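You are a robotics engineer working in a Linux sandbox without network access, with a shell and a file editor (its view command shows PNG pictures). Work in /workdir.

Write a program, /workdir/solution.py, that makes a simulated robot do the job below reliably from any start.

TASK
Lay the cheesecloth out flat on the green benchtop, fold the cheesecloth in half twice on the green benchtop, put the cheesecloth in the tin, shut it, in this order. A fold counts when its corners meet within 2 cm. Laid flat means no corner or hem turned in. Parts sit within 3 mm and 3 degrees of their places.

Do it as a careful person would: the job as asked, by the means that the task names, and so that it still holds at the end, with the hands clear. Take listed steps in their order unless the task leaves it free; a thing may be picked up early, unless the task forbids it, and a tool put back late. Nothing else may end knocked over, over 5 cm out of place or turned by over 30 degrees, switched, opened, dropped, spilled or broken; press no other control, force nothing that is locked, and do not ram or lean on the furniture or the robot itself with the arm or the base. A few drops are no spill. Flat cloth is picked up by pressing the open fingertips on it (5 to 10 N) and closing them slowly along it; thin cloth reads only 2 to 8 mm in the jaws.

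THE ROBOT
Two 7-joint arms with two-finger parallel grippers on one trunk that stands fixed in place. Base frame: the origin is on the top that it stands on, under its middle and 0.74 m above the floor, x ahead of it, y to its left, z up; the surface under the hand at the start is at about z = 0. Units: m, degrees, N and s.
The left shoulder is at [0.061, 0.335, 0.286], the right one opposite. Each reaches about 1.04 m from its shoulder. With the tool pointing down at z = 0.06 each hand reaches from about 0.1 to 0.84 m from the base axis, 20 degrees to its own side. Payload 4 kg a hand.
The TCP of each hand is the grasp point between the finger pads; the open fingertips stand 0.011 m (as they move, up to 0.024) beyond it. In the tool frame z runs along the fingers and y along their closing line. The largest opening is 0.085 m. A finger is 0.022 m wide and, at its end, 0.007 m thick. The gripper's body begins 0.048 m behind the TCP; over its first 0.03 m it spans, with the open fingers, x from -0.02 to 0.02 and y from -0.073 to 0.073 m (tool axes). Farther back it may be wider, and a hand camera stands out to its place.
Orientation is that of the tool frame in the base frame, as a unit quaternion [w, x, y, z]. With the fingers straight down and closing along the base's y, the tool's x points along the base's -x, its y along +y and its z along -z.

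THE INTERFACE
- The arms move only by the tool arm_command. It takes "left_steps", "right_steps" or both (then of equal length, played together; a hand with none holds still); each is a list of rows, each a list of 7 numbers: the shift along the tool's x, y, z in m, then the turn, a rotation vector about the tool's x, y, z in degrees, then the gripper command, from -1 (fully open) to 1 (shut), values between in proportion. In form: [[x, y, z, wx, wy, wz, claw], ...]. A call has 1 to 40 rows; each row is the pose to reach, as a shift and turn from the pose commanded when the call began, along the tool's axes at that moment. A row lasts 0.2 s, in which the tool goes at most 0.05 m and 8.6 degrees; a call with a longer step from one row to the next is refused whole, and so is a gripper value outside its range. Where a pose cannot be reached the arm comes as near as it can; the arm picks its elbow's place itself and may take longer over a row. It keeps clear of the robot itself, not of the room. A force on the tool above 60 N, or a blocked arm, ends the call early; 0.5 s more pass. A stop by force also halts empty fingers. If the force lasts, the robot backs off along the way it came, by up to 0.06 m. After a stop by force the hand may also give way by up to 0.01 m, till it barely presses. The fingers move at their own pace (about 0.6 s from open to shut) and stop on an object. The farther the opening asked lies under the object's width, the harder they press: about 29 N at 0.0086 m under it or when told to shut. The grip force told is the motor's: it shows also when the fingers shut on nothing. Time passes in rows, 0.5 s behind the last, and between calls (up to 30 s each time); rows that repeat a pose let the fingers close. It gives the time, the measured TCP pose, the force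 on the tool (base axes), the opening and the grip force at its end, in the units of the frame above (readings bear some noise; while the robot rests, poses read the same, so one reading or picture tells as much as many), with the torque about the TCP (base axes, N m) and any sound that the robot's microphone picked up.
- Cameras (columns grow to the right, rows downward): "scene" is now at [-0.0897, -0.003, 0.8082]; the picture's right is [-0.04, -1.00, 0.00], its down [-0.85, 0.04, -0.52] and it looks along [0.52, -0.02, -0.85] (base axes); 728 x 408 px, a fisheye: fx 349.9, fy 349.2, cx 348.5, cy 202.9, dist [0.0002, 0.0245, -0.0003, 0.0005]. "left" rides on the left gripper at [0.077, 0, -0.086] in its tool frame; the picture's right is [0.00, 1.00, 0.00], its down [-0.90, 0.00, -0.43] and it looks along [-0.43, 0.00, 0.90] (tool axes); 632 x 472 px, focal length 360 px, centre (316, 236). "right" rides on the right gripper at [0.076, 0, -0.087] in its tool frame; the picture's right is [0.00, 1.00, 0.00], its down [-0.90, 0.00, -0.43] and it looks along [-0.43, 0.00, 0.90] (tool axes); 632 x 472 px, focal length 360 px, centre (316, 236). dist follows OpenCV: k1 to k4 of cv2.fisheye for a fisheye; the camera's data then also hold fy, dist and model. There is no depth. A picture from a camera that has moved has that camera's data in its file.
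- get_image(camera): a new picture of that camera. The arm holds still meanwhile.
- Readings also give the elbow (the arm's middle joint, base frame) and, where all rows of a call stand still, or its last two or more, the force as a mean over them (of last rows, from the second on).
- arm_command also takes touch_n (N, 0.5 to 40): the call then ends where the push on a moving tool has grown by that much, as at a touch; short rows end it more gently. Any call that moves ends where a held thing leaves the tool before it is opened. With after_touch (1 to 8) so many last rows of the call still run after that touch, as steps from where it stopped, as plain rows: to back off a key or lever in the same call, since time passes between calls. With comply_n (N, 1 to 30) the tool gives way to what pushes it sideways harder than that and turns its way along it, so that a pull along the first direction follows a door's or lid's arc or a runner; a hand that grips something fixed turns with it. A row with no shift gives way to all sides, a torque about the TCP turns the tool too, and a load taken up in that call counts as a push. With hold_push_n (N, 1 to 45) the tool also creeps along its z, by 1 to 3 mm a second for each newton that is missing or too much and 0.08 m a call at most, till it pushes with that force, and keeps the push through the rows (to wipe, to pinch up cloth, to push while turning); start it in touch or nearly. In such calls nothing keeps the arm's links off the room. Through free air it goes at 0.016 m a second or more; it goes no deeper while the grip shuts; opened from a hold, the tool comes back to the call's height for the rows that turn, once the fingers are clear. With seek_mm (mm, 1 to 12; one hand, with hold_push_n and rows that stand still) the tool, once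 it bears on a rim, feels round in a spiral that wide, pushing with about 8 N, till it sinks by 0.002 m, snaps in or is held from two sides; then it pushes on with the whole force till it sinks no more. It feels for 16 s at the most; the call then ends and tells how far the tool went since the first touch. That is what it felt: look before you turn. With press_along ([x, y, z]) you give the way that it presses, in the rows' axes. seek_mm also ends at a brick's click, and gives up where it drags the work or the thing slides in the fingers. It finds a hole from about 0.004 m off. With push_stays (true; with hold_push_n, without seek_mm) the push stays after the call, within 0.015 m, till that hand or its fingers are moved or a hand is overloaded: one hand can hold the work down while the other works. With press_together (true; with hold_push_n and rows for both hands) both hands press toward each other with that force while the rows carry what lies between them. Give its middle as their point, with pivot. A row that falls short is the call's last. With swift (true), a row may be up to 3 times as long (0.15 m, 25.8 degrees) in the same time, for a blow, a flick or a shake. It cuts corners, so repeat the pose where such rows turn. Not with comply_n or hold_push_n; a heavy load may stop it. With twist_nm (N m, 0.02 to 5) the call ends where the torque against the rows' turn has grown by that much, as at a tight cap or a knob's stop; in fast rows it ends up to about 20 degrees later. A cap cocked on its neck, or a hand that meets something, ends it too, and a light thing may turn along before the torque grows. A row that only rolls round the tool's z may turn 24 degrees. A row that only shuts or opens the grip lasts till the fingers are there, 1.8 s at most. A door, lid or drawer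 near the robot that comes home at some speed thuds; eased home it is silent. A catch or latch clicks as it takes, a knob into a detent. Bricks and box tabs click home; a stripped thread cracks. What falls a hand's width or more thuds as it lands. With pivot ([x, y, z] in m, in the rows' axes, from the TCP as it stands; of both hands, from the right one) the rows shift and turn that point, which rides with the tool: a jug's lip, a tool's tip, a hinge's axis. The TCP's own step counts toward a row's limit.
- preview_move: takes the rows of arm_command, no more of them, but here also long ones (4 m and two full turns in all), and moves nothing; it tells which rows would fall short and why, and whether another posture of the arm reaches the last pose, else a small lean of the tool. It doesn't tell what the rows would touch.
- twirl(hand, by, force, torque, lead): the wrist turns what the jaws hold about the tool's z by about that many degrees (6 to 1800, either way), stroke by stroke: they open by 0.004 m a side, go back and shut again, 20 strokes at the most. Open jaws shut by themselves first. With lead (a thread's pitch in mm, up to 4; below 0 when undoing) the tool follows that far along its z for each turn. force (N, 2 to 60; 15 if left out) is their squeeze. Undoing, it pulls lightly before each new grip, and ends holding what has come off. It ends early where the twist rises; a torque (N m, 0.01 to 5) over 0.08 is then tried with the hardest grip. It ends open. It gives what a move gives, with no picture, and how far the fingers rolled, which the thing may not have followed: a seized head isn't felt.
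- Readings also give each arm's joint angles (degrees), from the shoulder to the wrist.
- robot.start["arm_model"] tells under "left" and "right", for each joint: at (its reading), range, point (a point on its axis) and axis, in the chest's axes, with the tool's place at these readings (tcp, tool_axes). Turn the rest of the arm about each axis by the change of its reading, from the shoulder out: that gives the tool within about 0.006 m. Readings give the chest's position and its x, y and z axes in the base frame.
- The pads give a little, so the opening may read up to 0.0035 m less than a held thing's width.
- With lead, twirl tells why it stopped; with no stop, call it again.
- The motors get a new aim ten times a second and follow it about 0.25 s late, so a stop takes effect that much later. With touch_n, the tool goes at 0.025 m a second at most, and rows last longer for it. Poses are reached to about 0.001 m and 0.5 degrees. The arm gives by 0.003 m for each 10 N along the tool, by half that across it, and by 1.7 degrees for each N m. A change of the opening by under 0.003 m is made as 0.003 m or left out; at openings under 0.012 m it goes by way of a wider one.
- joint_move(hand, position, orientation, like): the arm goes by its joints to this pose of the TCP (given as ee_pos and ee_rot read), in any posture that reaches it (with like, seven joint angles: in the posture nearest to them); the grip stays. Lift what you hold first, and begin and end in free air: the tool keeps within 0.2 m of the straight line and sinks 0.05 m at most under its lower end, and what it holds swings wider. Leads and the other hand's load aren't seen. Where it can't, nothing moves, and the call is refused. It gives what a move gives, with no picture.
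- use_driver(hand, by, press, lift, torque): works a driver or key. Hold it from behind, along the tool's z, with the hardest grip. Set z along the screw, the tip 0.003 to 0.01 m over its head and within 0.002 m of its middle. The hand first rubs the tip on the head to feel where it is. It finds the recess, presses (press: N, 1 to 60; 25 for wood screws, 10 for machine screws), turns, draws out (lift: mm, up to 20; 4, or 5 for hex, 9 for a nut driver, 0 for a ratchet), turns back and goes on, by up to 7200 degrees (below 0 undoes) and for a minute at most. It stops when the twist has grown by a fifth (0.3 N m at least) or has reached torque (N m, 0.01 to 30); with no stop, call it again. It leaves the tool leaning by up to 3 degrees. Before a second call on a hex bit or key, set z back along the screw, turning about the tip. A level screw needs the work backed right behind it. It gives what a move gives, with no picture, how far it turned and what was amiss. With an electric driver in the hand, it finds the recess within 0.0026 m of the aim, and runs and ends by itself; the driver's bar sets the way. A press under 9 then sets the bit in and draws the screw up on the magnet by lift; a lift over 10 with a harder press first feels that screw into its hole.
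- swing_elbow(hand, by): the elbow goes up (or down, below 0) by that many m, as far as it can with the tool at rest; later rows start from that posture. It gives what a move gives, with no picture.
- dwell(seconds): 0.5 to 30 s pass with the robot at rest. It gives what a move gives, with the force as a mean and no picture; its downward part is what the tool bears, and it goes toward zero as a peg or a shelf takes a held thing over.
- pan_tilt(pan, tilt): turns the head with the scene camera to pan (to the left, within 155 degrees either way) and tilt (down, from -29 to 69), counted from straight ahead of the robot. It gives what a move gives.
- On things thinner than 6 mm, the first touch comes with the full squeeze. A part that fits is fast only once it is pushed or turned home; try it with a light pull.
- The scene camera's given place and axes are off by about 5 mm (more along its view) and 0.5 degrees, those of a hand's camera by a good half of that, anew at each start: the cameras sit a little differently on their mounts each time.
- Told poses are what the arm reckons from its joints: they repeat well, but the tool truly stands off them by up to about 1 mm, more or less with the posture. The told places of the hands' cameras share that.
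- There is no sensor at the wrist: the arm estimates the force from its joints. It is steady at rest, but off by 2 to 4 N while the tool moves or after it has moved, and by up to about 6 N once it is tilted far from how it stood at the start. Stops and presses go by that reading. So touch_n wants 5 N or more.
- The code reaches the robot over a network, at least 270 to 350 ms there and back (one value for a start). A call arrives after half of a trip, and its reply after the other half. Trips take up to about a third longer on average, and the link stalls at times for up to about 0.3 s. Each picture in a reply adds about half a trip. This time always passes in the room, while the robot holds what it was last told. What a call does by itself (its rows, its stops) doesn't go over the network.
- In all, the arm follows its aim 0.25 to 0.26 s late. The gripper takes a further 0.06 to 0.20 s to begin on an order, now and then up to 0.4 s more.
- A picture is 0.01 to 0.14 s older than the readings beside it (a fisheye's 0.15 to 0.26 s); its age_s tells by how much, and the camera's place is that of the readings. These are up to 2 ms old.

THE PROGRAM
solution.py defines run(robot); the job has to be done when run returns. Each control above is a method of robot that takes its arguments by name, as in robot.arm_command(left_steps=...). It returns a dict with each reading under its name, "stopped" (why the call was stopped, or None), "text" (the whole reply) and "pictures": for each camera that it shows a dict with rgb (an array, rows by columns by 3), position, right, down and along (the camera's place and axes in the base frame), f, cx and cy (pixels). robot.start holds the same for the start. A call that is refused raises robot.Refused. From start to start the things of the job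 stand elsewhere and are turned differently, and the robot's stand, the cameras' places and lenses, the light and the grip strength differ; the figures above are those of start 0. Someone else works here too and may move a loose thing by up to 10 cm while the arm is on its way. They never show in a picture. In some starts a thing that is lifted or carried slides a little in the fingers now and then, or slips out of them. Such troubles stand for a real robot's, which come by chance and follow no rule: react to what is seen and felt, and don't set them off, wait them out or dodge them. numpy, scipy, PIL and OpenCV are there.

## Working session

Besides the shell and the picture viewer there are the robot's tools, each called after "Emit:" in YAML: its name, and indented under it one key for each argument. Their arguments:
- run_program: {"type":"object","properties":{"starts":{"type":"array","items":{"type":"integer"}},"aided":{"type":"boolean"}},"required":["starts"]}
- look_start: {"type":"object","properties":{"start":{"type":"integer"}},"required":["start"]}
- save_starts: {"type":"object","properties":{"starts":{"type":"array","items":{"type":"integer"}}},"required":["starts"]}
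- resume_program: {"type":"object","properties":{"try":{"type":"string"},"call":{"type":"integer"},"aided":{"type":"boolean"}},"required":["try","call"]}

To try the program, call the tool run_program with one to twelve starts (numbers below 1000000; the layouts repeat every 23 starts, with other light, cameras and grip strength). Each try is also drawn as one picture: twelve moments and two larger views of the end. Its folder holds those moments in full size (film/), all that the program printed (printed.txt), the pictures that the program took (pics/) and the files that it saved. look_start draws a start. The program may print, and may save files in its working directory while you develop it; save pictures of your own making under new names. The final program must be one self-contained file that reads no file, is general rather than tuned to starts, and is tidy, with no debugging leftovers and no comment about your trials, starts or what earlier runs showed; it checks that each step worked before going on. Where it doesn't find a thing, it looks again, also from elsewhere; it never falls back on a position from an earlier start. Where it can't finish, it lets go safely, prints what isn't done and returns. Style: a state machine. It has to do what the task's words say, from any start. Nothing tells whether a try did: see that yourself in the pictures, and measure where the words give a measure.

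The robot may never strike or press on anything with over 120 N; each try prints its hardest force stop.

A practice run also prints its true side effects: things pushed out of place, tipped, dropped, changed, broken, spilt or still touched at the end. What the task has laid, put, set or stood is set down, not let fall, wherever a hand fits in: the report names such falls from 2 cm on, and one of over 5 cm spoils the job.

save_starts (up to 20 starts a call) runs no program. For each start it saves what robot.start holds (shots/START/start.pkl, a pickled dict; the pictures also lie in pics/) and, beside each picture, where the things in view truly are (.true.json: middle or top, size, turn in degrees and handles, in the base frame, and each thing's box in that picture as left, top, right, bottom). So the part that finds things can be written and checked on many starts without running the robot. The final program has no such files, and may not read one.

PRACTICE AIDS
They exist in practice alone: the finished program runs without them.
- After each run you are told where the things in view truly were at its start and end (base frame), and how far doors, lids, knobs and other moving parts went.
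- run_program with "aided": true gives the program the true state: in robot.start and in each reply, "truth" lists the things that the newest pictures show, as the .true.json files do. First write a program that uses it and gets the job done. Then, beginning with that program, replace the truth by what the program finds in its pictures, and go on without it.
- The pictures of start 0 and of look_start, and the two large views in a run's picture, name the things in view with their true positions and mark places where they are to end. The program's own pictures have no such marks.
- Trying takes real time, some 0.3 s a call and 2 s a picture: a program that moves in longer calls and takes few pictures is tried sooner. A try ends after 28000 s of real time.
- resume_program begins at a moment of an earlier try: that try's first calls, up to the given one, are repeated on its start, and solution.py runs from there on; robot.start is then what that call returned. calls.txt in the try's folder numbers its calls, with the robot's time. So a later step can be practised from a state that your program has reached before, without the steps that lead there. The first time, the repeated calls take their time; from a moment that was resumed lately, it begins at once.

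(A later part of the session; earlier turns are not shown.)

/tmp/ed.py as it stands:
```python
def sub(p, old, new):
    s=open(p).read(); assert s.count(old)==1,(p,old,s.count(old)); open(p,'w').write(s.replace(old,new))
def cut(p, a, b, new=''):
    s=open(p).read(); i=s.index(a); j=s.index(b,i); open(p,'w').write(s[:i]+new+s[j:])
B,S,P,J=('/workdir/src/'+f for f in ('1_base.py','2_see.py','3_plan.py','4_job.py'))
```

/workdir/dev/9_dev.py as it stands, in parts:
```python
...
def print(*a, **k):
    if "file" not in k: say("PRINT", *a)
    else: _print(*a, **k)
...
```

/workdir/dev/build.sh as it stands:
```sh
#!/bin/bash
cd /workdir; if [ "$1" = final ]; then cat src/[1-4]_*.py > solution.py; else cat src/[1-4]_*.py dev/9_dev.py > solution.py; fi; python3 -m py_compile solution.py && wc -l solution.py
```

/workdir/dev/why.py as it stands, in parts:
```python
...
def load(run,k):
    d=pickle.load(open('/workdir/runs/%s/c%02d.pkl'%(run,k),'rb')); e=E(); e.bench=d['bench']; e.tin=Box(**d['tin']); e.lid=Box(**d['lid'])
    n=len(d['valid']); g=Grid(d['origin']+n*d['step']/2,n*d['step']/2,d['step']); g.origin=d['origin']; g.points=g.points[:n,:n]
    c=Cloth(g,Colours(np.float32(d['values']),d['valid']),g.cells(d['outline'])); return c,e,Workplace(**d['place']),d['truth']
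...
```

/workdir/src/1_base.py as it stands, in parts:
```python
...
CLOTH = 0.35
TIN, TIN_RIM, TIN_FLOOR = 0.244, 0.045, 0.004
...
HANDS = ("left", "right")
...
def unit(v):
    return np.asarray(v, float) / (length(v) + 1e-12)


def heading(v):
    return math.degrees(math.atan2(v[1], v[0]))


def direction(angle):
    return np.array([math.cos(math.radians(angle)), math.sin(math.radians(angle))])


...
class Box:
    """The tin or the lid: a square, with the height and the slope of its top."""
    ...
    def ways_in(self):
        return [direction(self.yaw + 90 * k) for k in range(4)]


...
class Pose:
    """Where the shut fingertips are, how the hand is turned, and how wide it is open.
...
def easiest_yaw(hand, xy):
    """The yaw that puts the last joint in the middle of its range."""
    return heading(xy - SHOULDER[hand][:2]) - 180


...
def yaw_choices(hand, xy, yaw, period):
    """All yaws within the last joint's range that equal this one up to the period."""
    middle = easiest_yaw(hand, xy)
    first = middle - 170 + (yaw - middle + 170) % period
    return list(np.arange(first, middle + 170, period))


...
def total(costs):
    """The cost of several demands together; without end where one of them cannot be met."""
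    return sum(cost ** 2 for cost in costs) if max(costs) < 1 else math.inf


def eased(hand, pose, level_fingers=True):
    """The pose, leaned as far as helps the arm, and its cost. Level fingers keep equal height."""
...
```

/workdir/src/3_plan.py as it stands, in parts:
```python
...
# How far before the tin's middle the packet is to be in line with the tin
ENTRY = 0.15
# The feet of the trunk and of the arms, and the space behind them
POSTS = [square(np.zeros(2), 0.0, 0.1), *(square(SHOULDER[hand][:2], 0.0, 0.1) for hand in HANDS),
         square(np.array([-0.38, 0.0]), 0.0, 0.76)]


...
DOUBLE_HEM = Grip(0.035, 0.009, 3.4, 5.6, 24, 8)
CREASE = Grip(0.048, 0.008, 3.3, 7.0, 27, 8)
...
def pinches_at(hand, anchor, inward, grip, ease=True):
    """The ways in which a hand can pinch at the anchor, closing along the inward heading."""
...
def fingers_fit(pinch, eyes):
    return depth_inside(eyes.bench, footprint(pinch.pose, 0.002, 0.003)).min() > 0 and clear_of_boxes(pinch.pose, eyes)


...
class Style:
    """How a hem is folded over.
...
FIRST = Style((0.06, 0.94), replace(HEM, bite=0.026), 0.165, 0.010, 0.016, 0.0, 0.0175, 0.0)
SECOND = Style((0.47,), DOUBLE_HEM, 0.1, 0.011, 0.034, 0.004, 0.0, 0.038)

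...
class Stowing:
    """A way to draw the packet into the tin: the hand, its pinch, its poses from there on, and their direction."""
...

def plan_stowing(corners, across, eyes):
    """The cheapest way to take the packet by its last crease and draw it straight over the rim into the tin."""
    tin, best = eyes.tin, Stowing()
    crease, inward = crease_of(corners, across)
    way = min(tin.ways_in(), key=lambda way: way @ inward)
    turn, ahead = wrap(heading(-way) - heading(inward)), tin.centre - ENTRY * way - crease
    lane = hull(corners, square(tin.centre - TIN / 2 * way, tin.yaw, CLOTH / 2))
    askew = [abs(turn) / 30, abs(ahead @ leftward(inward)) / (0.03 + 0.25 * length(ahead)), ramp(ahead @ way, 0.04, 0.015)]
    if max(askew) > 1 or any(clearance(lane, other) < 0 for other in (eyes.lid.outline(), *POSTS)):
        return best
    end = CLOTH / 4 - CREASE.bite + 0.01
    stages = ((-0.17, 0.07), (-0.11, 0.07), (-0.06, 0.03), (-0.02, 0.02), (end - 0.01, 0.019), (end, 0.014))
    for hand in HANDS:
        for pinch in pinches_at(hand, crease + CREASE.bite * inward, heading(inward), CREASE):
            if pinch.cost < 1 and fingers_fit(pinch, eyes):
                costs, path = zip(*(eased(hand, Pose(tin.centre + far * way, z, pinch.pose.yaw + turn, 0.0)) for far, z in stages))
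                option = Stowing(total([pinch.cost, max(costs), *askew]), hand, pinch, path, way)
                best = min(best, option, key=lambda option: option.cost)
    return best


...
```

```bash
cd /workdir; sed -n 318,468p src/1_base.py; cat dev/9_dev.py | cut -c1-260; cat dev/variant_A.py dev/variant_B.py | cut -c1-260
```

```text
        pose = Pose(np.zeros(2), 0.0, choice, WIDE, direction(choice) * CAMERA_LEAN)
        camera = pose.tcp() + pose.axes() @ CAMERA_MOUNT
        pose = pose.but(xy=target - camera[:2], z=height + higher - camera[2])
        options.append((strain(hand, pose) + extra + 6 * abs(higher) + abs(choice - easiest_yaw(hand, target)) / 1000, pose))
    return min(options, key=lambda option: option[0])


def rest_pose(hand, swing=25):
    """Out of the way: swung to its own side by that angle."""
    xy = SHOULDER[hand][:2] + 0.38 * direction(swing * SIDE[hand])
    return Pose(xy, 0.22, easiest_yaw(hand, xy) - 0.6 * swing * SIDE[hand], WIDE)


# ---------------------------------------------------------------- motion

@dataclass
class Leg:
    """One stretch of a move: where the hands go, how far a row takes them, and its fewest rows."""
    poses: dict
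    step: float = 0.04
    rows: int = 1
    arc: bool = False


class Arms:
    """Moves the hands and keeps their newest readings."""

    def __init__(self, robot):
        self.robot = robot
        self.gap = {hand: WIDE for hand in HANDS}
        self.take(robot.start)

    def take(self, reading):
        self.reading = reading
        self.pose = {hand: self.measured(hand) for hand in HANDS}

    def frame(self, hand):
        w, x, y, z = self.reading[hand + "_ee_rot"]
        return np.array(self.reading[hand + "_ee_pos"]), Rotation.from_quat([x, y, z, w]).as_matrix()

    def measured(self, hand):
        tcp, axes = self.frame(hand)
        tip = tcp + FINGERTIP * axes[:, 2]
        lean = unit(-axes[:2, 2]) * math.degrees(math.acos(min(1.0, -axes[2, 2])))
        upright = cv2.Rodrigues(np.radians([lean[1], -lean[0], 0.0]))[0] @ axes
        expected = easiest_yaw(hand, tip[:2]) - SIDE[hand] * self.reading[hand + "_joint angles"][6]
        yaw = expected + wrap(heading(-upright[:2, 0]) - expected)
        return Pose(tip[:2], tip[2], yaw, self.gap[hand], lean)

    def opening(self, hand):
        return self.reading[hand + "_opening"]

    def balls(self, hand):
        pose = self.pose[hand]
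        return np.vstack([pose.balls(), limb_balls(SHOULDER[hand], self.reading[hand + "_elbow"], pose.wrist())])

    def all(self, hands=HANDS, **changes):
        return {hand: self.pose[hand].but(**changes) for hand in hands}

    def send(self, path, **options):
        """Play up to 40 rows of poses in one call; returns why it stopped, if it did."""
        steps = {}
        for hand in path[0]:
            tcp, axes = self.frame(hand)
            steps[hand + "_steps"] = [
                [*map(float, axes.T @ (row[hand].tcp() - tcp)),
                 *map(float, Rotation.from_matrix(axes.T @ row[hand].axes()).as_rotvec(degrees=True)),
                 1 - 2 * min(row[hand].gap, WIDE) / WIDE] for row in path]
        reading = self.robot.arm_command(**steps, **options)
        last = re.search(r"row (\d+)", reading["stopped"] or "")
        done = min(int(last.group(1)), len(path)) if last else len(path)
        self.gap.update({hand: pose.gap for hand, pose in path[done - 1].items()})
        self.take(reading)
        return done, reading["stopped"]

    def rows(self, legs):
        """The legs cut into rows, each with the number of its leg."""
        now = {hand: self.pose[hand] for leg in legs for hand in leg.poses}
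        path = []
        for number, leg in enumerate(legs):
            goal = {**now, **leg.poses}
            pivot = {hand: SHOULDER[hand][:2] if leg.arc else None for hand in now}
            count = leg.rows
            for hand in leg.poses:
                way = [between(now[hand], goal[hand], k / 6, pivot[hand]).tcp() for k in range(7)]
                turn = abs(goal[hand].yaw - now[hand].yaw) + length(np.subtract(goal[hand].lean, now[hand].lean))
                far = 6 * np.linalg.norm(np.diff(way, axis=0), axis=1).max()
                count = max(count, math.ceil(far / leg.step - 0.05), math.ceil(turn / 8))
            path += [(number, {hand: between(now[hand], goal[hand], k / count, pivot[hand]) for hand in now})
                     for k in range(1, count + 1)]
            now = goal
        return path

    def move(self, *legs, touch=None, watch=False, within=0.02):
        """Follow the legs. Returns False where a touch, or with watch a lost load, ended it early."""
        legs = [leg if isinstance(leg, Leg) else Leg(leg) for leg in legs]
        goal = {hand: pose for leg in legs for hand, pose in leg.poses.items()}
        path, hitches = self.rows(legs), 0
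        while path:
            done, stopped = self.send([row for _, row in path[:40]], **({"touch_n": touch} if touch else {}))
            lost = bool(stopped) and "left the tool" in stopped
            if stopped and (watch if lost else touch):
                return False
            hitches += bool(stopped)
            if hitches > 3 or (stopped and not lost):
                raise Setback("a move was stopped: " + stopped)
            number, row = path[done - 1]
            path = path[done:]
            if stopped or (path and any(length(row[hand].tip() - self.pose[hand].tip()) > 0.004 for hand in row)):
                hitches += not stopped
                legs = legs[path[0][0] if path else number:]
                path = self.rows(legs)
        for hand, pose in goal.items():
            if not self.reached(hand, pose, within):
                raise Setback(f"the {hand} hand fell short of its pose")
        return True

    def reached(self, hand, pose, within=0.02):
        return length(pose.tip() - self.pose[hand].tip()) < within and abs(pose.yaw - self.pose[hand].yaw) < 10

    def twisted(self, hand):
        """Whether the arm has strayed from its plain posture, where joints run into their stops."""
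        plain = plain_posture(hand, self.pose[hand])
        return abs(self.reading[hand + "_joint angles"][0] - plain[0]) > 30

    def go_by_joints(self, hand, pose):
        x, y, z, w = map(float, Rotation.from_matrix(pose.axes()).as_quat())
        self.take(self.robot.joint_move(hand=hand, position=list(map(float, pose.tcp())), orientation=[w, x, y, z],
                                        like=plain_posture(hand, pose)))

    def travel(self, poses, height=0.13):
        """Go up, across and down to these poses. An arm that is twisted or held up goes by its joints."""
        up = {hand: self.pose[hand].but(z=max(self.pose[hand].z, height)) for hand in poses}
        over = {hand: pose.but(z=max(pose.z, height)) for hand, pose in poses.items()}
        direct = {hand: pose for hand, pose in over.items() if not self.twisted(hand)}
        if not all(self.reached(hand, pose, 0.005) for hand, pose in over.items()):
            with suppress(Setback):
                self.move(up, Leg({**up, **direct}, step=0.045, arc=True))
        for hand in list(poses) * 2:
            if self.twisted(hand) or not self.reached(hand, over[hand]):
                with suppress(self.robot.Refused):
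                    self.go_by_joints(hand, over[hand])
        for hand, pose in over.items():
            if not self.reached(hand, pose, 0.05):
                raise Setback(f"the {hand} arm found no way to its pose")
        if any(pose.z < height or pose.gap != self.gap[hand] for hand, pose in poses.items()):
            self.move(Leg(poses, rows=2), within=0.05)

    def lift(self, hands, by):
        """Straight up; this also takes the give of a press out of the arms."""
        self.move({hand: self.pose[hand].but(z=self.pose[hand].z + by) for hand in hands}, within=1.0)


# ================================================================ development only
import os, time, traceback, json, pickle
_log = open("log.txt", "w")
def say(*a): print(*a, file=_log, flush=True)
def _r(a, n=3): return np.round(np.asarray(a, float), n).tolist()
def claim(name):
    for i in range(1000):
        try: os.mkdir('/tmp/claim_%s_%d' % (name, i)); return i
        except FileExistsError: pass
class Spy:
    def __init__(s, robot): s.r = robot; s.start = robot.start; s.Refused = robot.Refused; s.truth = {}; s.t = 0; s.n = 0; s.keep(robot.start)
    def keep(s, r):
        s.t = r.get("t", s.t)
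        for a in r.get("truth", []) or []:
            old = s.truth.get(a["name"])
            if old and a["name"] == "tin" and length(np.subtract(old["centre"], a["centre"])) > 0.0025: say("  TINMOVED", old["centre"], a["centre"])
            s.truth[a["name"]] = a
    def __getattr__(s, name):
        def call(**k):
            try: r = getattr(s.r, name)(**k)
            except s.Refused as e: say("    REFUSED", name, k.get("hand"), e); raise
            s.keep(r); s.n += 1
            if name == "arm_command":
                hs = [h for h in HANDS if h + "_steps" in k]
                say("    #%d t=%.1f rows=%d" % (s.n, r["t"], len(k[hs[0] + "_steps"])), {a: b for a, b in k.items() if "steps" not in a} or "", (r["stopped"] or "")[:70],
                    *[(h[0], _r(r[h + "_ee_pos"]), _r(r[h + "_force"], 0), r[h + "_opening"], [round(r[h + "_joint angles"][q]) for q in (0, 1, 2)]) for h in hs], *[l[:200] for l in r["text"].split("\n") if "out of reach" in l or "short" in l])
            else: say("    #%d" % s.n, name, {a: _r(b) if isinstance(b, list) else b for a, b in k.items()})
            return r
        return call
def cloth_truth():
    c = SPY.truth.get("cheesecloth")
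    return c and {k: c.get(k) for k in ("own_corners", "lies_open", "top_z")}
def wrap_method(cls, name, before=None, after=None):
    old = getattr(cls, name)
    def new(self, *a, **k):
        if before: before(self, *a, **k)
        r = old(self, *a, **k)
        if after: after(self, r, *a, **k)
        return r
    new.__name__ = name; setattr(cls, name, new)
_shots = [0]
def draw_cloth(cloth, tag, marks=()):
    im = np.exp(np.dstack([cloth.seen.light + cloth.seen.not_red - cloth.seen.not_blue, cloth.seen.light + cloth.seen.not_red + 0.27, cloth.seen.light])) * 90
    im = np.ascontiguousarray(np.uint8(np.clip(im * cloth.seen.valid[..., None], 0, 255))); g = cloth.grid
    pt = lambda p: tuple(map(int, g.cells(p)))
    for t in cloth.tips()[:8]: cv2.circle(im, pt(t.xy), int(4 + 8 * max(0, t.merit)), (0, 255, 255), 1)
    c = cloth_truth()
    for p in (c["own_corners"] if c else []): cv2.drawMarker(im, pt(p[:2]), (0, 0, 255), cv2.MARKER_CROSS, 9, 1)
    for h, p in marks:
        d = direction(p.inward) * p.pose.gap / 2; cv2.line(im, pt(p.pose.xy - d), pt(p.pose.xy + d), (255, 0, 0) if h == "left" else (255, 255, 0), 3)
    im = np.ascontiguousarray(im[::-1, ::-1].transpose(1, 0, 2)); k = (len(im) - 560) // 2
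    cv2.imwrite("v%02d_%s.png" % (_shots[0], tag), im[k:-k, k:-k] if k > 0 else im)
def describe(cloth):
    try:
        q = cloth.corners()
        say("  SHAPE area %.4f whole %s sides %s blunt %s wavy %.4f creases %d corners %s" % (cloth.area, cloth.whole, _r([length(b - a) for a, b in sides(q)], 4), _r(cloth.blunting(q)), cloth.waviness(q), len(cloth.creases(0.006)), _r(q)))
    except Exception as e: say("  SHAPE area %.4f" % cloth.area, e)
    say("  TRUE", json.dumps(cloth_truth()))
def after_look(job, cloth):
    _shots[0] += 1
    if cloth:
        describe(cloth); draw_cloth(cloth, "cloth")
        pickle.dump(dict(outline=cloth.outline, truth=cloth_truth(), bench=job.eyes.bench, tin=vars(job.eyes.tin), lid=vars(job.eyes.lid), place=vars(job.place), folds=job.folds,
                         origin=cloth.grid.origin, step=cloth.grid.step, values=np.float16(cloth.seen.values), valid=cloth.seen.valid), open("c%02d.pkl" % _shots[0], "wb"))
def after_measure(eyes, r, box, is_lid, hand):
    b = r[0]; t = SPY.truth.get("blue tin lid" if is_lid else "tin")
    say("  BOX", "lid" if is_lid else "tin", hand, _r(b.centre, 4), "z %.4f tilt %.2f" % (b.z, b.tilt()), t and ("err", _r((b.centre - t["centre"][:2]) * 1000, 1), round(wrap(b.yaw - t["yaw"], 90), 2), "true", t["centre"], t.get("tilt")))
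def after_tin(job, r):
    _shots[0] += 1
    if job.cloth: describe(job.cloth); draw_cloth(job.cloth, "tin")
for _n in Job.VISITS: wrap_method(Job, _n, before=lambda job, _n=_n: say("STATE", _n, "t=%.1f" % SPY.t, "real=%.0f" % (time.time() - T0)))
wrap_method(Job, "look_at_cloth", after=after_look)
wrap_method(Job, "check_tin", after=after_tin)
wrap_method(Job, "pinch", before=lambda job, p, *a: (draw_cloth(job.cloth, "cloth", p.items()), say("  PINCH", [(h, _r(x.anchor), round(x.inward), round(x.pose.yaw), _r(x.pose.lean, 0), round(x.cost, 2), x.grip is TOP_LAYER) for h, x in p.items()])))
wrap_method(Job, "release", before=lambda job, *a, **k: say("  HELD", json.dumps(cloth_truth())))
wrap_method(Job, "make_room", after=lambda job, r: say("  PLACE", job.place, "bench", _r(job.eyes.bench), "mount", {h: _r(m, 4) for h, m in job.eyes.mount.items()}, "lid", job.eyes.lid, SPY.truth.get("green benchtop")))
wrap_method(Eyes, "measure", after=after_measure)
_print = print
def print(*a, **k):
    if "file" not in k: say("PRINT", *a)
    else: _print(*a, **k)
def run(robot):
    global SPY, T0
    SPY, T0 = Spy(robot), time.time()
    exec(open("/workdir/dev/variant.py").read(), globals())
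    try: globals().get("experiment", lambda r: Job(r).run())(SPY)
    except Exception: say("CRASH", traceback.format_exc())
    say("END t=%.1f real=%.0f" % (SPY.t, time.time() - T0), json.dumps(cloth_truth()), SPY.truth.get("blue tin lid"), SPY.truth.get("tin"))
def setup(robot, run):
    """A job as it stood in that earlier try, from its log."""
    text = open("/workdir/runs/%s/log.txt" % run).read(); line = [l for l in text.split("\n") if "PLACE" in l][-1]
    job = Job(robot); e = job.eyes; array = np.array
    job.place = eval(re.search(r"Workplace\(.*?run_up=[\d.]+\)", line).group(0)); e.bench = np.array(eval(re.search(r"bench (\[\[.*?\]\])", line).group(1)))
    e.mount = {h: np.array(m) for h, m in eval(re.search(r"mount (\{.*?\})", line).group(1)).items()}; e.hand = list(e.mount)[0]
    e.lid = eval(re.search(r"lid (Box\(.*?slope=.*?\)\))", line).group(1))
    t = [a for a in json.load(open("/workdir/shots/%d/pics/000_scene.true.json" % (int(run.split("start")[1]) % 23)))["things"] if a["name"] == "tin"][0]
    e.tin = Box(np.array(t["centre"][:2]), t["yaw"], TIN, TIN_RIM); job.expected = job.place.centre, job.place.yaw
    return job
def _vary(name, **choices):
    """Before each visit of that state, set these globals to the next of their choices."""
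    count = [0]
    def before(job, *a):
        k = _k + count[0]; count[0] += 1; kw = {}
        for key, values in choices.items():
            kw[key] = values[k % len(values)]; k //= len(values)
        flat = {}
        for key, value in kw.items(): flat.update(value if isinstance(value, dict) else {key: value})
        for key, value in flat.items():
            if key in globals(): globals()[key] = value
            else:
                o = {"fold_once": FIRST, "fold_again": SECOND, "stow": CREASE}[name]
                setattr(o.grip if key in Grip.__annotations__ and name != "stow" else o, key, value)
        say("  VARY", name, flat)
    wrap_method(Job, name, before=before)
def stop_at(*names, real=900):
    def before(job, *a, _n=None):
        if _n in names or time.time() - T0 > real: raise Stuck("enough")
    for n in Job.VISITS: wrap_method(Job, n, before=lambda job, _n=n: before(job, _n=_n))
wrap_method(Job, "release", after=lambda job, *a, **k: say("  RELEASED", json.dumps(cloth_truth())))
wrap_method(Job, "pinch", after=lambda job, r, p, *a: say("  OPENING", *["%.1f" % (1000 * job.arms.opening(h)) for h in p]))
def close_up(job, corner, inward, tag, z=0.0):
    """A close picture of a corner, for the checks."""
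    with suppress(Setback):
        view = job.eyes.look_down(corner + 0.008 * inward, 0.21 + z, heading(inward), 45.0)
        pickle.dump(dict(rgb=view.lens["rgb"], lens={k: v for k, v in view.lens.items() if k != "rgb"}, position=view.position, axes=view.axes, bench=view.bench_colour, corner=corner, corners=job.corners, inward=inward, folds=job.folds, tag=tag, truth=cloth_tr
        say("  CLOSE", SPY.n, tag, json.dumps(cloth_truth()))
def _K():
    c = cloth_truth()
    if not c: return "K?"
    c = np.array(c["own_corners"]); D = c[:, None] - c[None]; return "K%d/%d" % (1000 * np.linalg.norm(D, axis=2).max(), 1000 * np.linalg.norm(D[..., :2], axis=2).max())
def keep_view(view, tag, **more):
    pickle.dump(dict(rgb=view.lens["rgb"], lens={k: v for k, v in view.lens.items() if k != "rgb"}, position=view.position, axes=view.axes, bench=view.bench_colour, tag=tag, truth=cloth_truth(), **more), open("k%03d.pkl" % SPY.n, "wb"))
_last_view = [None]
wrap_method(Eyes, "view", after=lambda eyes, view, camera: _last_view.__setitem__(0, view))
def after_gap(eyes, r, corner, outward, back=0.008, hand=None):
    c = cloth_truth(); n = 2 if not c or c["lies_open"] > 0.38 else 4; k = ""
    if c:
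        t = np.array(c["own_corners"]); t = t[np.argsort(np.linalg.norm(t[:, :2] - corner, axis=1))[:n]]; D = t[:, None] - t[None]
        k = "K%d/%d" % (1000 * np.linalg.norm(D, axis=2).max(), 1000 * np.linalg.norm(D[..., :2], axis=2).max())
    keep_view(_last_view[0], "f1" if n == 2 else "f2", corner=corner, inward=-outward, back=back, found=vars(r), tin=vars(eyes.tin), lid=vars(eyes.lid), benchtop=eyes.bench)
    if back < 0.05: say("  GAP", SPY.n, ("tinD%d" if eyes.floor_at(corner) else "D%d") % (1000 * r.gap()), k)
def after_height(eyes, z, above, outward):
    c = cloth_truth(); t = np.array(c["own_corners"])[:, 2] if c else np.zeros(1)
    say("  GAP", SPY.n, "h%d" % (1000 * z), "(%d)" % (1000 * np.ptp(t)))
wrap_method(Eyes, "corner", after=after_gap)
wrap_method(Eyes, "top_height", after=after_height)
stop_at(real=2750)
_judge = Job.judge_corner
def judge_corner(job, limit):
    r = _judge(job, limit); say("  NOTE verdict", r)
    if r == "apart" and job.eyes.floor_at(job.top) == 0 and job.pats: return "meets"
    if r == "meets" and job.eyes.floor_at(job.top) and time.time() - T0 < 1900: return "apart"
    return r
Job.judge_corner = judge_corner
exec(open("/workdir/dev/lab4.py").read(), globals())
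stop_at(real=1900)
_k = [claim("batchA")]
def choice():
    k = _k[0]; _k[0] += 1; return (5, 8)[k % 2], (22, 29)[k // 2 % 2]
_fold_again = Job.fold_again
def fold_again(job):
    fold = second_fold(job.corners, job.folds[0], job.eyes)[1]
    if fold.cost < math.inf:
        for share in (0.47, 0.2, 0.75):
            rows, push = choice(); grip = replace(DOUBLE_HEM, push=push)
            hand = min(HANDS, key=lambda h: end_pinch(job, h, -1, share, grip, fold.across)[0].cost)
            job.arms.lift([hand], 0.0)
            r = trial(job, hand, -1, share, fold.across, tilt=3.4, rows=rows + 1, push=push)
            if r is None: continue
            job.arms.move({hand: job.arms.pose[hand].shifted(-0.008 * r[1], z=0.007)}); job.release([hand], -0.014 * r[1]); look(job)
    SECOND.grip.rows, SECOND.grip.push = choice(); say("  VARY", SECOND.grip)
    return _fold_again(job)
fold_again.__name__ = "fold_again"; Job.fold_again = fold_again
_judge = Job.judge_corner
def judge_corner(job, limit):
    return "meets" if job.eyes.floor_at(job.corners.mean(axis=0)) == 0 else "apart"
Job.judge_corner = judge_corner
_shaped = Cloth.shaped
def shaped(cloth, a, b):
    r = _shaped(cloth, a, b)
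    if r is None and a == HALF: r = _shaped(cloth, (0.145, 0.205), (0.145, 0.205))
    return r
Cloth.shaped = shaped
wrap_method(Job, "pinch", after=lambda job, r, p, *a: [(job.eyes.view(h), say("  PINCHED", json.dumps(cloth_truth()))) for h, x in p.items() if x.grip is CREASE])
```

```bash
cd /workdir; cat dev/st.py; cat dev/kk.py; python3 dev/kk.py 117 | cut -c1-400 | head -40; grep -n "class Corner" -A60 src/2_see.py
```

```text
import glob,json,sys,numpy as np
def tr(l): return np.array(json.loads(l[l.index('{"own'):])['own_corners'])
for run in sys.argv[1].split(','):
  for d in sorted(glob.glob('/workdir/runs/%s_start*'%run)):
    L=open(d+'/log.txt').read().split('\n'); last=None
    for i,l in enumerate(L):
        if l.startswith('  TRUE') and 'own' in l: last=tr(l)
        if l.startswith('STATE stow'):
            seg=L[i+1:]; seg=seg[:next((k for k,x in enumerate(seg) if x.startswith('STATE')),len(seg))]
            p=[x for x in seg if x.startswith('  PINCH ')]
            if not p: continue
            h,anchor,inw,yaw,lean,cost,_=eval(p[0][8:])[0]; u=np.array([np.cos(np.radians(inw)),np.sin(np.radians(inw))]); v=np.array([-u[1],u[0]]); v*=np.sign(v@(last[:,:2].mean(0)-anchor))
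            o=np.argsort(last[:,2]); print(d[-3:],h,'lean',lean,'ops',[x.split(', [')[2].split('], ')[1] for x in seg if x.startswith('    #') and 'rows' in x][-6:])
            for tag,c in [('before',last)]+[(x.split()[0],tr(x)) for x in seg if x.startswith(('  PINCHED','  HELD','  RELEASED'))]:
                D=c[:,None]-c[None]; c=c[o]; print('   %-9s'%tag,' '.join('(%4d%4d%3d)'%(1000*(q-c[0])[:2]@u,1000*(q-c[0])[:2]@v,1000*q[2]) for q in c),'K%d/%d'%(1000*np.linalg.norm(D,axis=2).max(),1000*np.linalg.norm(D[...,:2],axis=2).max()))
import glob,re,json,sys,numpy as np
AB={'spread':'s','unfold':'U','iron':'i','pat':'PAT','slide':'>','take_out':'OUT','shut':'shut','finish':'FIN','survey':'sv','make_room':'','bring_lid':'bl'}
for d in sorted(glob.glob('/workdir/runs/%s_start*'%sys.argv[1]), key=lambda s:int(s.split('start')[-1])):
    out=[]
    for l in open(d+'/log.txt'):
        if l.startswith('STATE'):
            st=l.split()[1]
            if AB.get(st): out.append(AB[st])
        if l.startswith('  OPENING') and st in('fold_once','fold_again','stow'): out.append({'fold_once':'F1','fold_again':'F2','stow':'ST'}[st]+('' if st=='fold_once' else '['+','.join(l.split()[1:])+']'))
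        if l.startswith('  GAP'): out.append(''.join(l.split()[2:]))
        if l.startswith('  NOTE pat'): out.append('pat('+','.join(l.split()[3:]).replace('K','')+')')
        if l.startswith('  NOTE') and st=='stow' and l.split()[1] in('down','unpinched'): out.append(l.split()[1][0]+l.split()[2])
        if l.startswith('PRINT') or l.startswith('CRASH') or 'TINMOVED' in l: out.append('<'+l.strip().replace('PRINT ','').replace('Stopped, as ','').replace('the load slipped out of the fingers','slip').replace('the fingers closed on nothing','empty').split('. Not')[0].split('Done:')[0][:56]+'>')
        if l.startswith('END'): out.append(' '.join(l.split()[1:3]))
    print(d.split('start')[-1]+':',re.sub(r'\bs( s\b)+',lambda m:'s%d'%m.group(0).count('s'),' '.join(out)))
391: sv s2 F1 D0K2/2 D0K5/5 F2[6.1] > ST[9.6] <check_tin: the corners have come apart> OUT s3 F1 D0K5/2 D0K9/8 F2[6.4] > ST[10.9] <enough> t=785.4 real=1959
392: sv s2 F1 D2K4/4 D0K6/5 F2[5.2] > ST[3.6] <check_tin: the corners have come apart> OUT s2 <spread: slip> s4 <enough> t=723.5 real=1952
393: sv s2 F1 D0K6/1 D0K20/15 F2[4.8] ST[7.6] <check_tin: the corners have come apart> OUT s2 <fold_once: empty> i F1 s2 <spread: empty> s2 <spread: empty> <enough> t=750.2 real=1945
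394: sv <make_room: the knob is not between the fingers> sv s2 F1 D0K11/8 D0K5/1 F2[6.5] > ST[11.3] <check_tin: the corners have come apart> OUT s2 F1 D0K4/4 D0K7/4 F2[6.7] U s3 <enough> t=854.2 real=2008
395: sv s2 F1 D12K22/18 D0K11/11 i D0K11/4 D0K11/11 F2[7.2] > ST[10.0] <check_tin: the corners have come apart> OUT s3 F1 D8K24/17 D0K5/3 i D3K19/13 D0K5/3 F2[1.6] U <enough> t=807.5 real=1973
396: sv s2 F1 D0K11/11 D0K10/10 F2[4.0] > ST[12.0] <check_tin: the corners have come apart> OUT s2 F1 D2K16/5 D4K4/4 F2[2.0] U s <spread: slip> <enough> t=765.5 real=1913
398: sv s3 <spread: slip> s2 i s F1 D5K6/6 D0K7/7 F2[6.0] > ST[9.2] <check_tin: the corners have come apart> OUT s3 <enough> t=753.5 real=2007
399: sv <make_room: slip> sv s2 F1 D3K5/5 D0K7/2 F2[6.4] > ST[3.6] <check_tin: the corners have come apart> OUT s2 <spread: slip> s5 <enough> t=768.4 real=1993
401: sv s2 <spread: slip> s2 F1 D0K11/4 D2K17/6 F2[3.2] U s3 i s i F1 D0K20/20 D0K10/10 <enough> t=777.0 real=1917
409: sv s2 F1 D6K7/7 D0K2/1 <fold_again: the fingers were stopped as they closed> D5K8/8 D0K9/9 <fold_again: the tin or the lid has moved> sv D9K14/14 D0K4/4 i D7K9/9 D1K4/4 F2[4.8] > ST[10.8] <check_tin: the corners have come apart> OUT s3 <enough> t=817.1 real=1941
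411: sv s4 F1 D5K6/6 D0K4/4 F2[6.0] > ST[11.2] <check_tin: the corners have come apart> OUT s4 <enough> t=675.8 real=1939
413: sv s3 F1 D0K3/3 D0K3/2 F2[7.7] > ST[10.4] <check_tin: the corners have come apart> OUT s <spread: slip> s5 <enough> t=740.2 real=1982
426:class Corner:
427-    """A corner of folded cloth as a camera sees it on a level: the silhouette's tip and the top layer's."""
428-    tip: np.ndarray
429-    top: np.ndarray
430-    level: float
431-    hand: str
432-    camera: np.ndarray
433-
434-    def gap(self):
435-        return length(self.tip - self.top)
436-
437-    def slant(self):
438-        """How far the line of sight to the top layer's tip goes sideways as it rises."""
439-        return (self.camera[:2] - self.top) / (self.camera[2] - self.level)
440-
441-
442-class Eyes:
443-    """Takes the pictures and keeps track of the benchtop, the tin and the lid."""
444-
445-    def __init__(self, robot, arms):
446-        self.robot, self.arms = robot, arms
447-        self.bench_colour, self.mount = {}, {}
448-        self.bench = self.tin = self.lid = self.hand = self.watcher = None
449-
450-    def view(self, camera):
451-        picture = self.robot.get_image(camera=camera)["pictures"][camera]
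452-        balls = np.vstack([POST_BALLS[POST_BALLS[:, 2] < 0.33], *map(self.arms.balls, HANDS)])
453-        view = View(picture, self.bench_colour.get(camera), balls, camera in HANDS)
454-        view.correct(self.mount.get(camera, np.zeros(6)))
455-        self.bench_colour.setdefault(camera, view.bench_colour)
456-        return view
457-
458-    def overviews(self):
459-        """Scene pictures with the arms out of the way, from one direction of the head after another."""
460-        self.arms.travel({hand: rest_pose(hand, 65) for hand in HANDS})
461-        for pan, tilt in ((0, 62), (30, 55), (-30, 55), (0, 45)):
462-            self.arms.take(self.robot.pan_tilt(pan=pan, tilt=tilt))
463-            yield self.view("scene")
464-
465-    def look_down(self, target, height, yaw=0.0, period=30.0, hand=None):
466-        """A picture from straight above the target, by the calibrated hand if that reaches."""
467-        options = {each: viewpoint(each, target, height, yaw, period) for each in ([hand] if hand else HANDS)}
468-        hand = self.watcher = min(options, key=lambda each: options[each][0] - 0.7 * (each == self.hand))
469-        self.arms.travel({each: options[each][1] if each == hand else rest_pose(each) for each in HANDS})
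470-        return self.view(hand)
471-
472-    def survey(self):
473-        """Find the benchtop, the tin and the lid in the scene camera's pictures."""
474-        tin = lid = None
475-        for view in self.overviews():
476-            self.bench = find_bench(view) if self.bench is None else self.bench
477-            if self.bench is not None:
478-                tin = tin or search_box(view, False, self.bench.mean(axis=0), 0.65, TIN_RIM / 2)
479-                lid = lid or search_box(view, True, self.bench.mean(axis=0), 0.65, LID_PLATE)
480-            if lid and self.tin and clearance(lid.outline(), self.tin.outline()) < 0:
481-                tin = self.tin
482-            if tin and lid:
483-                self.tin, self.lid = replace(tin, z=TIN_RIM), lid
484-                return
485-        raise Setback("the benchtop, the tin or the lid is not to be seen")
486-
```

```bash
cd /workdir; cp -r src /tmp/src_123; python3 - <<'E'
exec(open('/tmp/ed.py').read())
sub(P,'''    end = CLOTH / 4 - CREASE.bite + 0.01
    stages = ((-0.17, 0.07), (-0.11, 0.07), (-0.06, 0.03), (-0.02, 0.02), (end - 0.01, 0.019), (end, 0.014))
    for hand in HANDS:
        for pinch in pinches_at(hand, crease + CREASE.bite * inward, heading(inward), CREASE):
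            if pinch.cost < 1 and fingers_fit(pinch, eyes):
                costs, path = zip(*(eased(hand, Pose(tin.centre + far * way, z, pinch.pose.yaw + turn, 0.0)) for far, z in stages))
                option = Stowing(total([pinch.cost, max(costs), *askew]), hand, pinch, path, way)
                best = min(best, option, key=lambda option: option.cost)
    return best
''','''    for hand in HANDS:
        for pinch in pinches_at(hand, crease + CREASE.bite * inward, heading(inward), CREASE):
            if pinch.cost < 1 and fingers_fit(pinch, eyes):
                cost, path = way_over_rim(hand, *tin.centre, heading(way), round(pinch.pose.yaw + turn, 1))
                option = Stowing(total([pinch.cost, cost, *askew]), hand, pinch, path, way)
                best = min(best, option, key=lambda option: option.cost)
    return best
''')
sub(P,'''def plan_stowing(''','''@lru_cache(maxsize=256)
def way_over_rim(hand, x, y, bearing, yaw):
    """The cost and the poses that draw the packet into a tin whose middle is at x, y.

    The wrist leans back while the packet's tail hangs, since its layers shear as the bend at the fingers opens.
    """
    way, options = direction(bearing), []
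    for lean in (60, 50, 40, 25, 0):
        poses = [Pose((x, y) + far * way, z, yaw, 0.0, -share * lean * way) for far, z, share in OVER_THE_RIM]
        costs, path = zip(*(eased(hand, pose) for pose in poses))
        options.append((max(costs) + 0.005 * (60 - lean), path))
        if max(costs) < 0.05:
            break
    return min(options, key=lambda option: option[0])


def plan_stowing(''')
sub(P,'''ENTRY = 0.15
''','''ENTRY = 0.15
# The fingers' way into the tin: how far beyond its middle, how high, and with what share of the wrist's lean
OVER_THE_RIM = ((-0.17, 0.08, 0.4), (-0.11, 0.1, 1.0), (-0.06, 0.09, 1.0), (-0.01, 0.078, 1.0), (0.02, 0.05, 0.7),
                (0.04, 0.021, 0.15), (0.05, 0.014, 0.0))
''')
sub(P,"SECOND = Style((0.47,), DOUBLE_HEM, 0.1, 0.011, 0.034, 0.004, 0.0, 0.038)","SECOND = Style((0.47,), DOUBLE_HEM, 0.1, 0.011, 0.029, 0.001, 0.0, 0.038)")
E
bash dev/build.sh; cat > /tmp/t_lean.py <<'E'
import sys,json,glob,re,time,numpy as np
src=''.join(open('/workdir/src/%s.py'%n).read() for n in ('1_base','2_see','3_plan','4_job')); exec(src)
for s in range(23):
    th=json.load(open('/workdir/shots/%d/pics/000_scene.true.json'%s))['things']; t=[a for a in th if a['name']=='tin'][0]
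    tin=Box(np.array(t['centre'][:2]),t['yaw'],TIN,TIN_RIM); to=unit(tin.centre-(0.4,0.0))
    out=[]
    for way in sorted(tin.ways_in(),key=lambda w:-w@to)[:2]:
        best=[]
        for hand in HANDS:
            for yaw in yaw_choices(hand,tin.centre,heading(way)+90,180):
                c,p=way_over_rim(hand,*tin.centre,heading(way),yaw); best.append((round(c,2),hand[0],round(-np.dot(p[1].lean,way)),round(yaw-easiest_yaw(hand,tin.centre))))
        out.append((round(heading(way)),sorted(best)[:2]))
    print(s,np.round(tin.centre,2),*out)
E
python3 /tmp/t_lean.py
```

```text
2239 solution.py
0 [0.35 0.32] (64, [(0.0, 'l', 60, -24), (1.88, 'r', 60, -92)]) (154, [(0.25, 'l', 40, -114), (0.25, 'l', 40, 66)])
1 [0.3  0.34] (105, [(0.15, 'l', 60, 12), (0.99, 'r', 60, -55)]) (-165, [(1.27, 'l', 60, -78), (1.27, 'l', 60, 102)])
2 [0.26 0.54] (82, [(0.3, 'l', 60, -54), (np.float64(1.37), 'l', 0, 126)]) (172, [(0.09, 'l', 60, 36), (np.float64(0.58), 'l', 60, -144)])
3 [0.62 0.4 ] (104, [(0.17, 'l', 40, 7), (4.5, 'r', 60, -38)]) (14, [(0.18, 'l', 25, -83), (0.18, 'l', 25, 97)])
4 [0.43 0.36] (89, [(0.0, 'l', 60, -5), (2.64, 'r', 60, -63)]) (-1, [(0.69, 'l', 0, -95), (0.69, 'l', 0, 85)])
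5 [0.34 0.31] (100, [(0.0, 'l', 60, 14), (0.51, 'r', 60, -56)]) (-170, [(0.32, 'l', 40, -76), (0.32, 'l', 40, 104)])
6 [0.42 0.29] (81, [(0.0, 'l', 60, -2), (1.44, 'r', 60, -69)]) (171, [(0.18, 'l', 25, -92), (0.18, 'l', 25, 88)])
7 [0.31 0.31] (86, [(0.07, 'l', 60, 1), (1.02, 'r', 60, -73)]) (176, [(0.6, 'r', 0, 17), (1.22, 'r', 25, -163)])
8 [0.65 0.32] (68, [(0.0, 'l', 60, -22), (np.float64(1.6), 'l', 0, 158)]) (-22, [(0.05, 'l', 50, 68), (0.1, 'l', 40, -112)])
9 [0.42 0.33] (64, [(0.0, 'l', 60, -26), (np.float64(1.82), 'l', 0, 154)]) (154, [(0.18, 'l', 25, -116), (0.18, 'l', 25, 64)])
10 [0.65 0.41] (99, [(0.17, 'l', 40, 1), (5.24, 'r', 60, -42)]) (9, [(0.1, 'l', 40, -89), (0.1, 'l', 40, 91)])
11 [0.39 0.43] (96, [(0.0, 'l', 60, -10), (np.float64(2.33), 'l', 0, 170)]) (6, [(0.99, 'l', 0, -100), (0.99, 'l', 0, 80)])
12 [0.29 0.37] (116, [(0.15, 'l', 60, 16), (1.19, 'r', 60, -46)]) (26, [(1.79, 'r', 40, -136), (2.58, 'r', 0, 44)])
13 [ 0.35 -0.27] (-99, [(0.0, 'r', 60, -21), (0.16, 'l', 60, 56)]) (171, [(0.25, 'r', 40, -111), (0.25, 'r', 40, 69)])
14 [0.33 0.34] (73, [(0.04, 'l', 60, -19), (2.1, 'r', 60, -85)]) (163, [(0.31, 'l', 50, -109), (0.31, 'l', 50, 71)])
15 [0.39 0.36] (64, [(0.0, 'l', 60, -31), (np.float64(1.76), 'l', 0, 149)]) (154, [(0.1, 'l', 40, -121), (0.1, 'l', 40, 59)])
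16 [0.44 0.36] (76, [(0.0, 'l', 60, -19), (np.float64(2.0), 'l', 0, 161)]) (166, [(0.18, 'l', 25, -109), (0.18, 'l', 25, 71)])
17 [0.37 0.32] (74, [(0.0, 'l', 60, -13), (1.91, 'r', 60, -80)]) (164, [(0.17, 'l', 40, -103), (0.17, 'l', 40, 77)])
18 [0.37 0.34] (96, [(0.0, 'l', 60, 5), (1.38, 'r', 60, -59)]) (6, [(1.45, 'r', 0, -149), (1.45, 'r', 0, 31)])
19 [0.47 0.39] (97, [(0.0, 'l', 60, -1), (3.13, 'r', 60, -53)]) (7, [(0.3, 'l', 0, -91), (0.3, 'l', 0, 89)])
20 [0.36 0.32] (94, [(0.0, 'l', 60, 7), (1.04, 'r', 60, -61)]) (-176, [(0.25, 'l', 40, -83), (0.25, 'l', 40, 97)])
21 [0.37 0.35] (130, [(0.05, 'l', 50, 37), (0.3, 'r', 60, -25)]) (40, [(0.35, 'l', 50, -53), (np.float64(1.17), 'l', 0, 127)])
22 [0.4  0.31] (94, [(0.0, 'l', 60, 7), (1.21, 'r', 60, -58)]) (4, [(0.6, 'r', 0, 32), (np.float64(1.14), 'r', 0, -148)])
```

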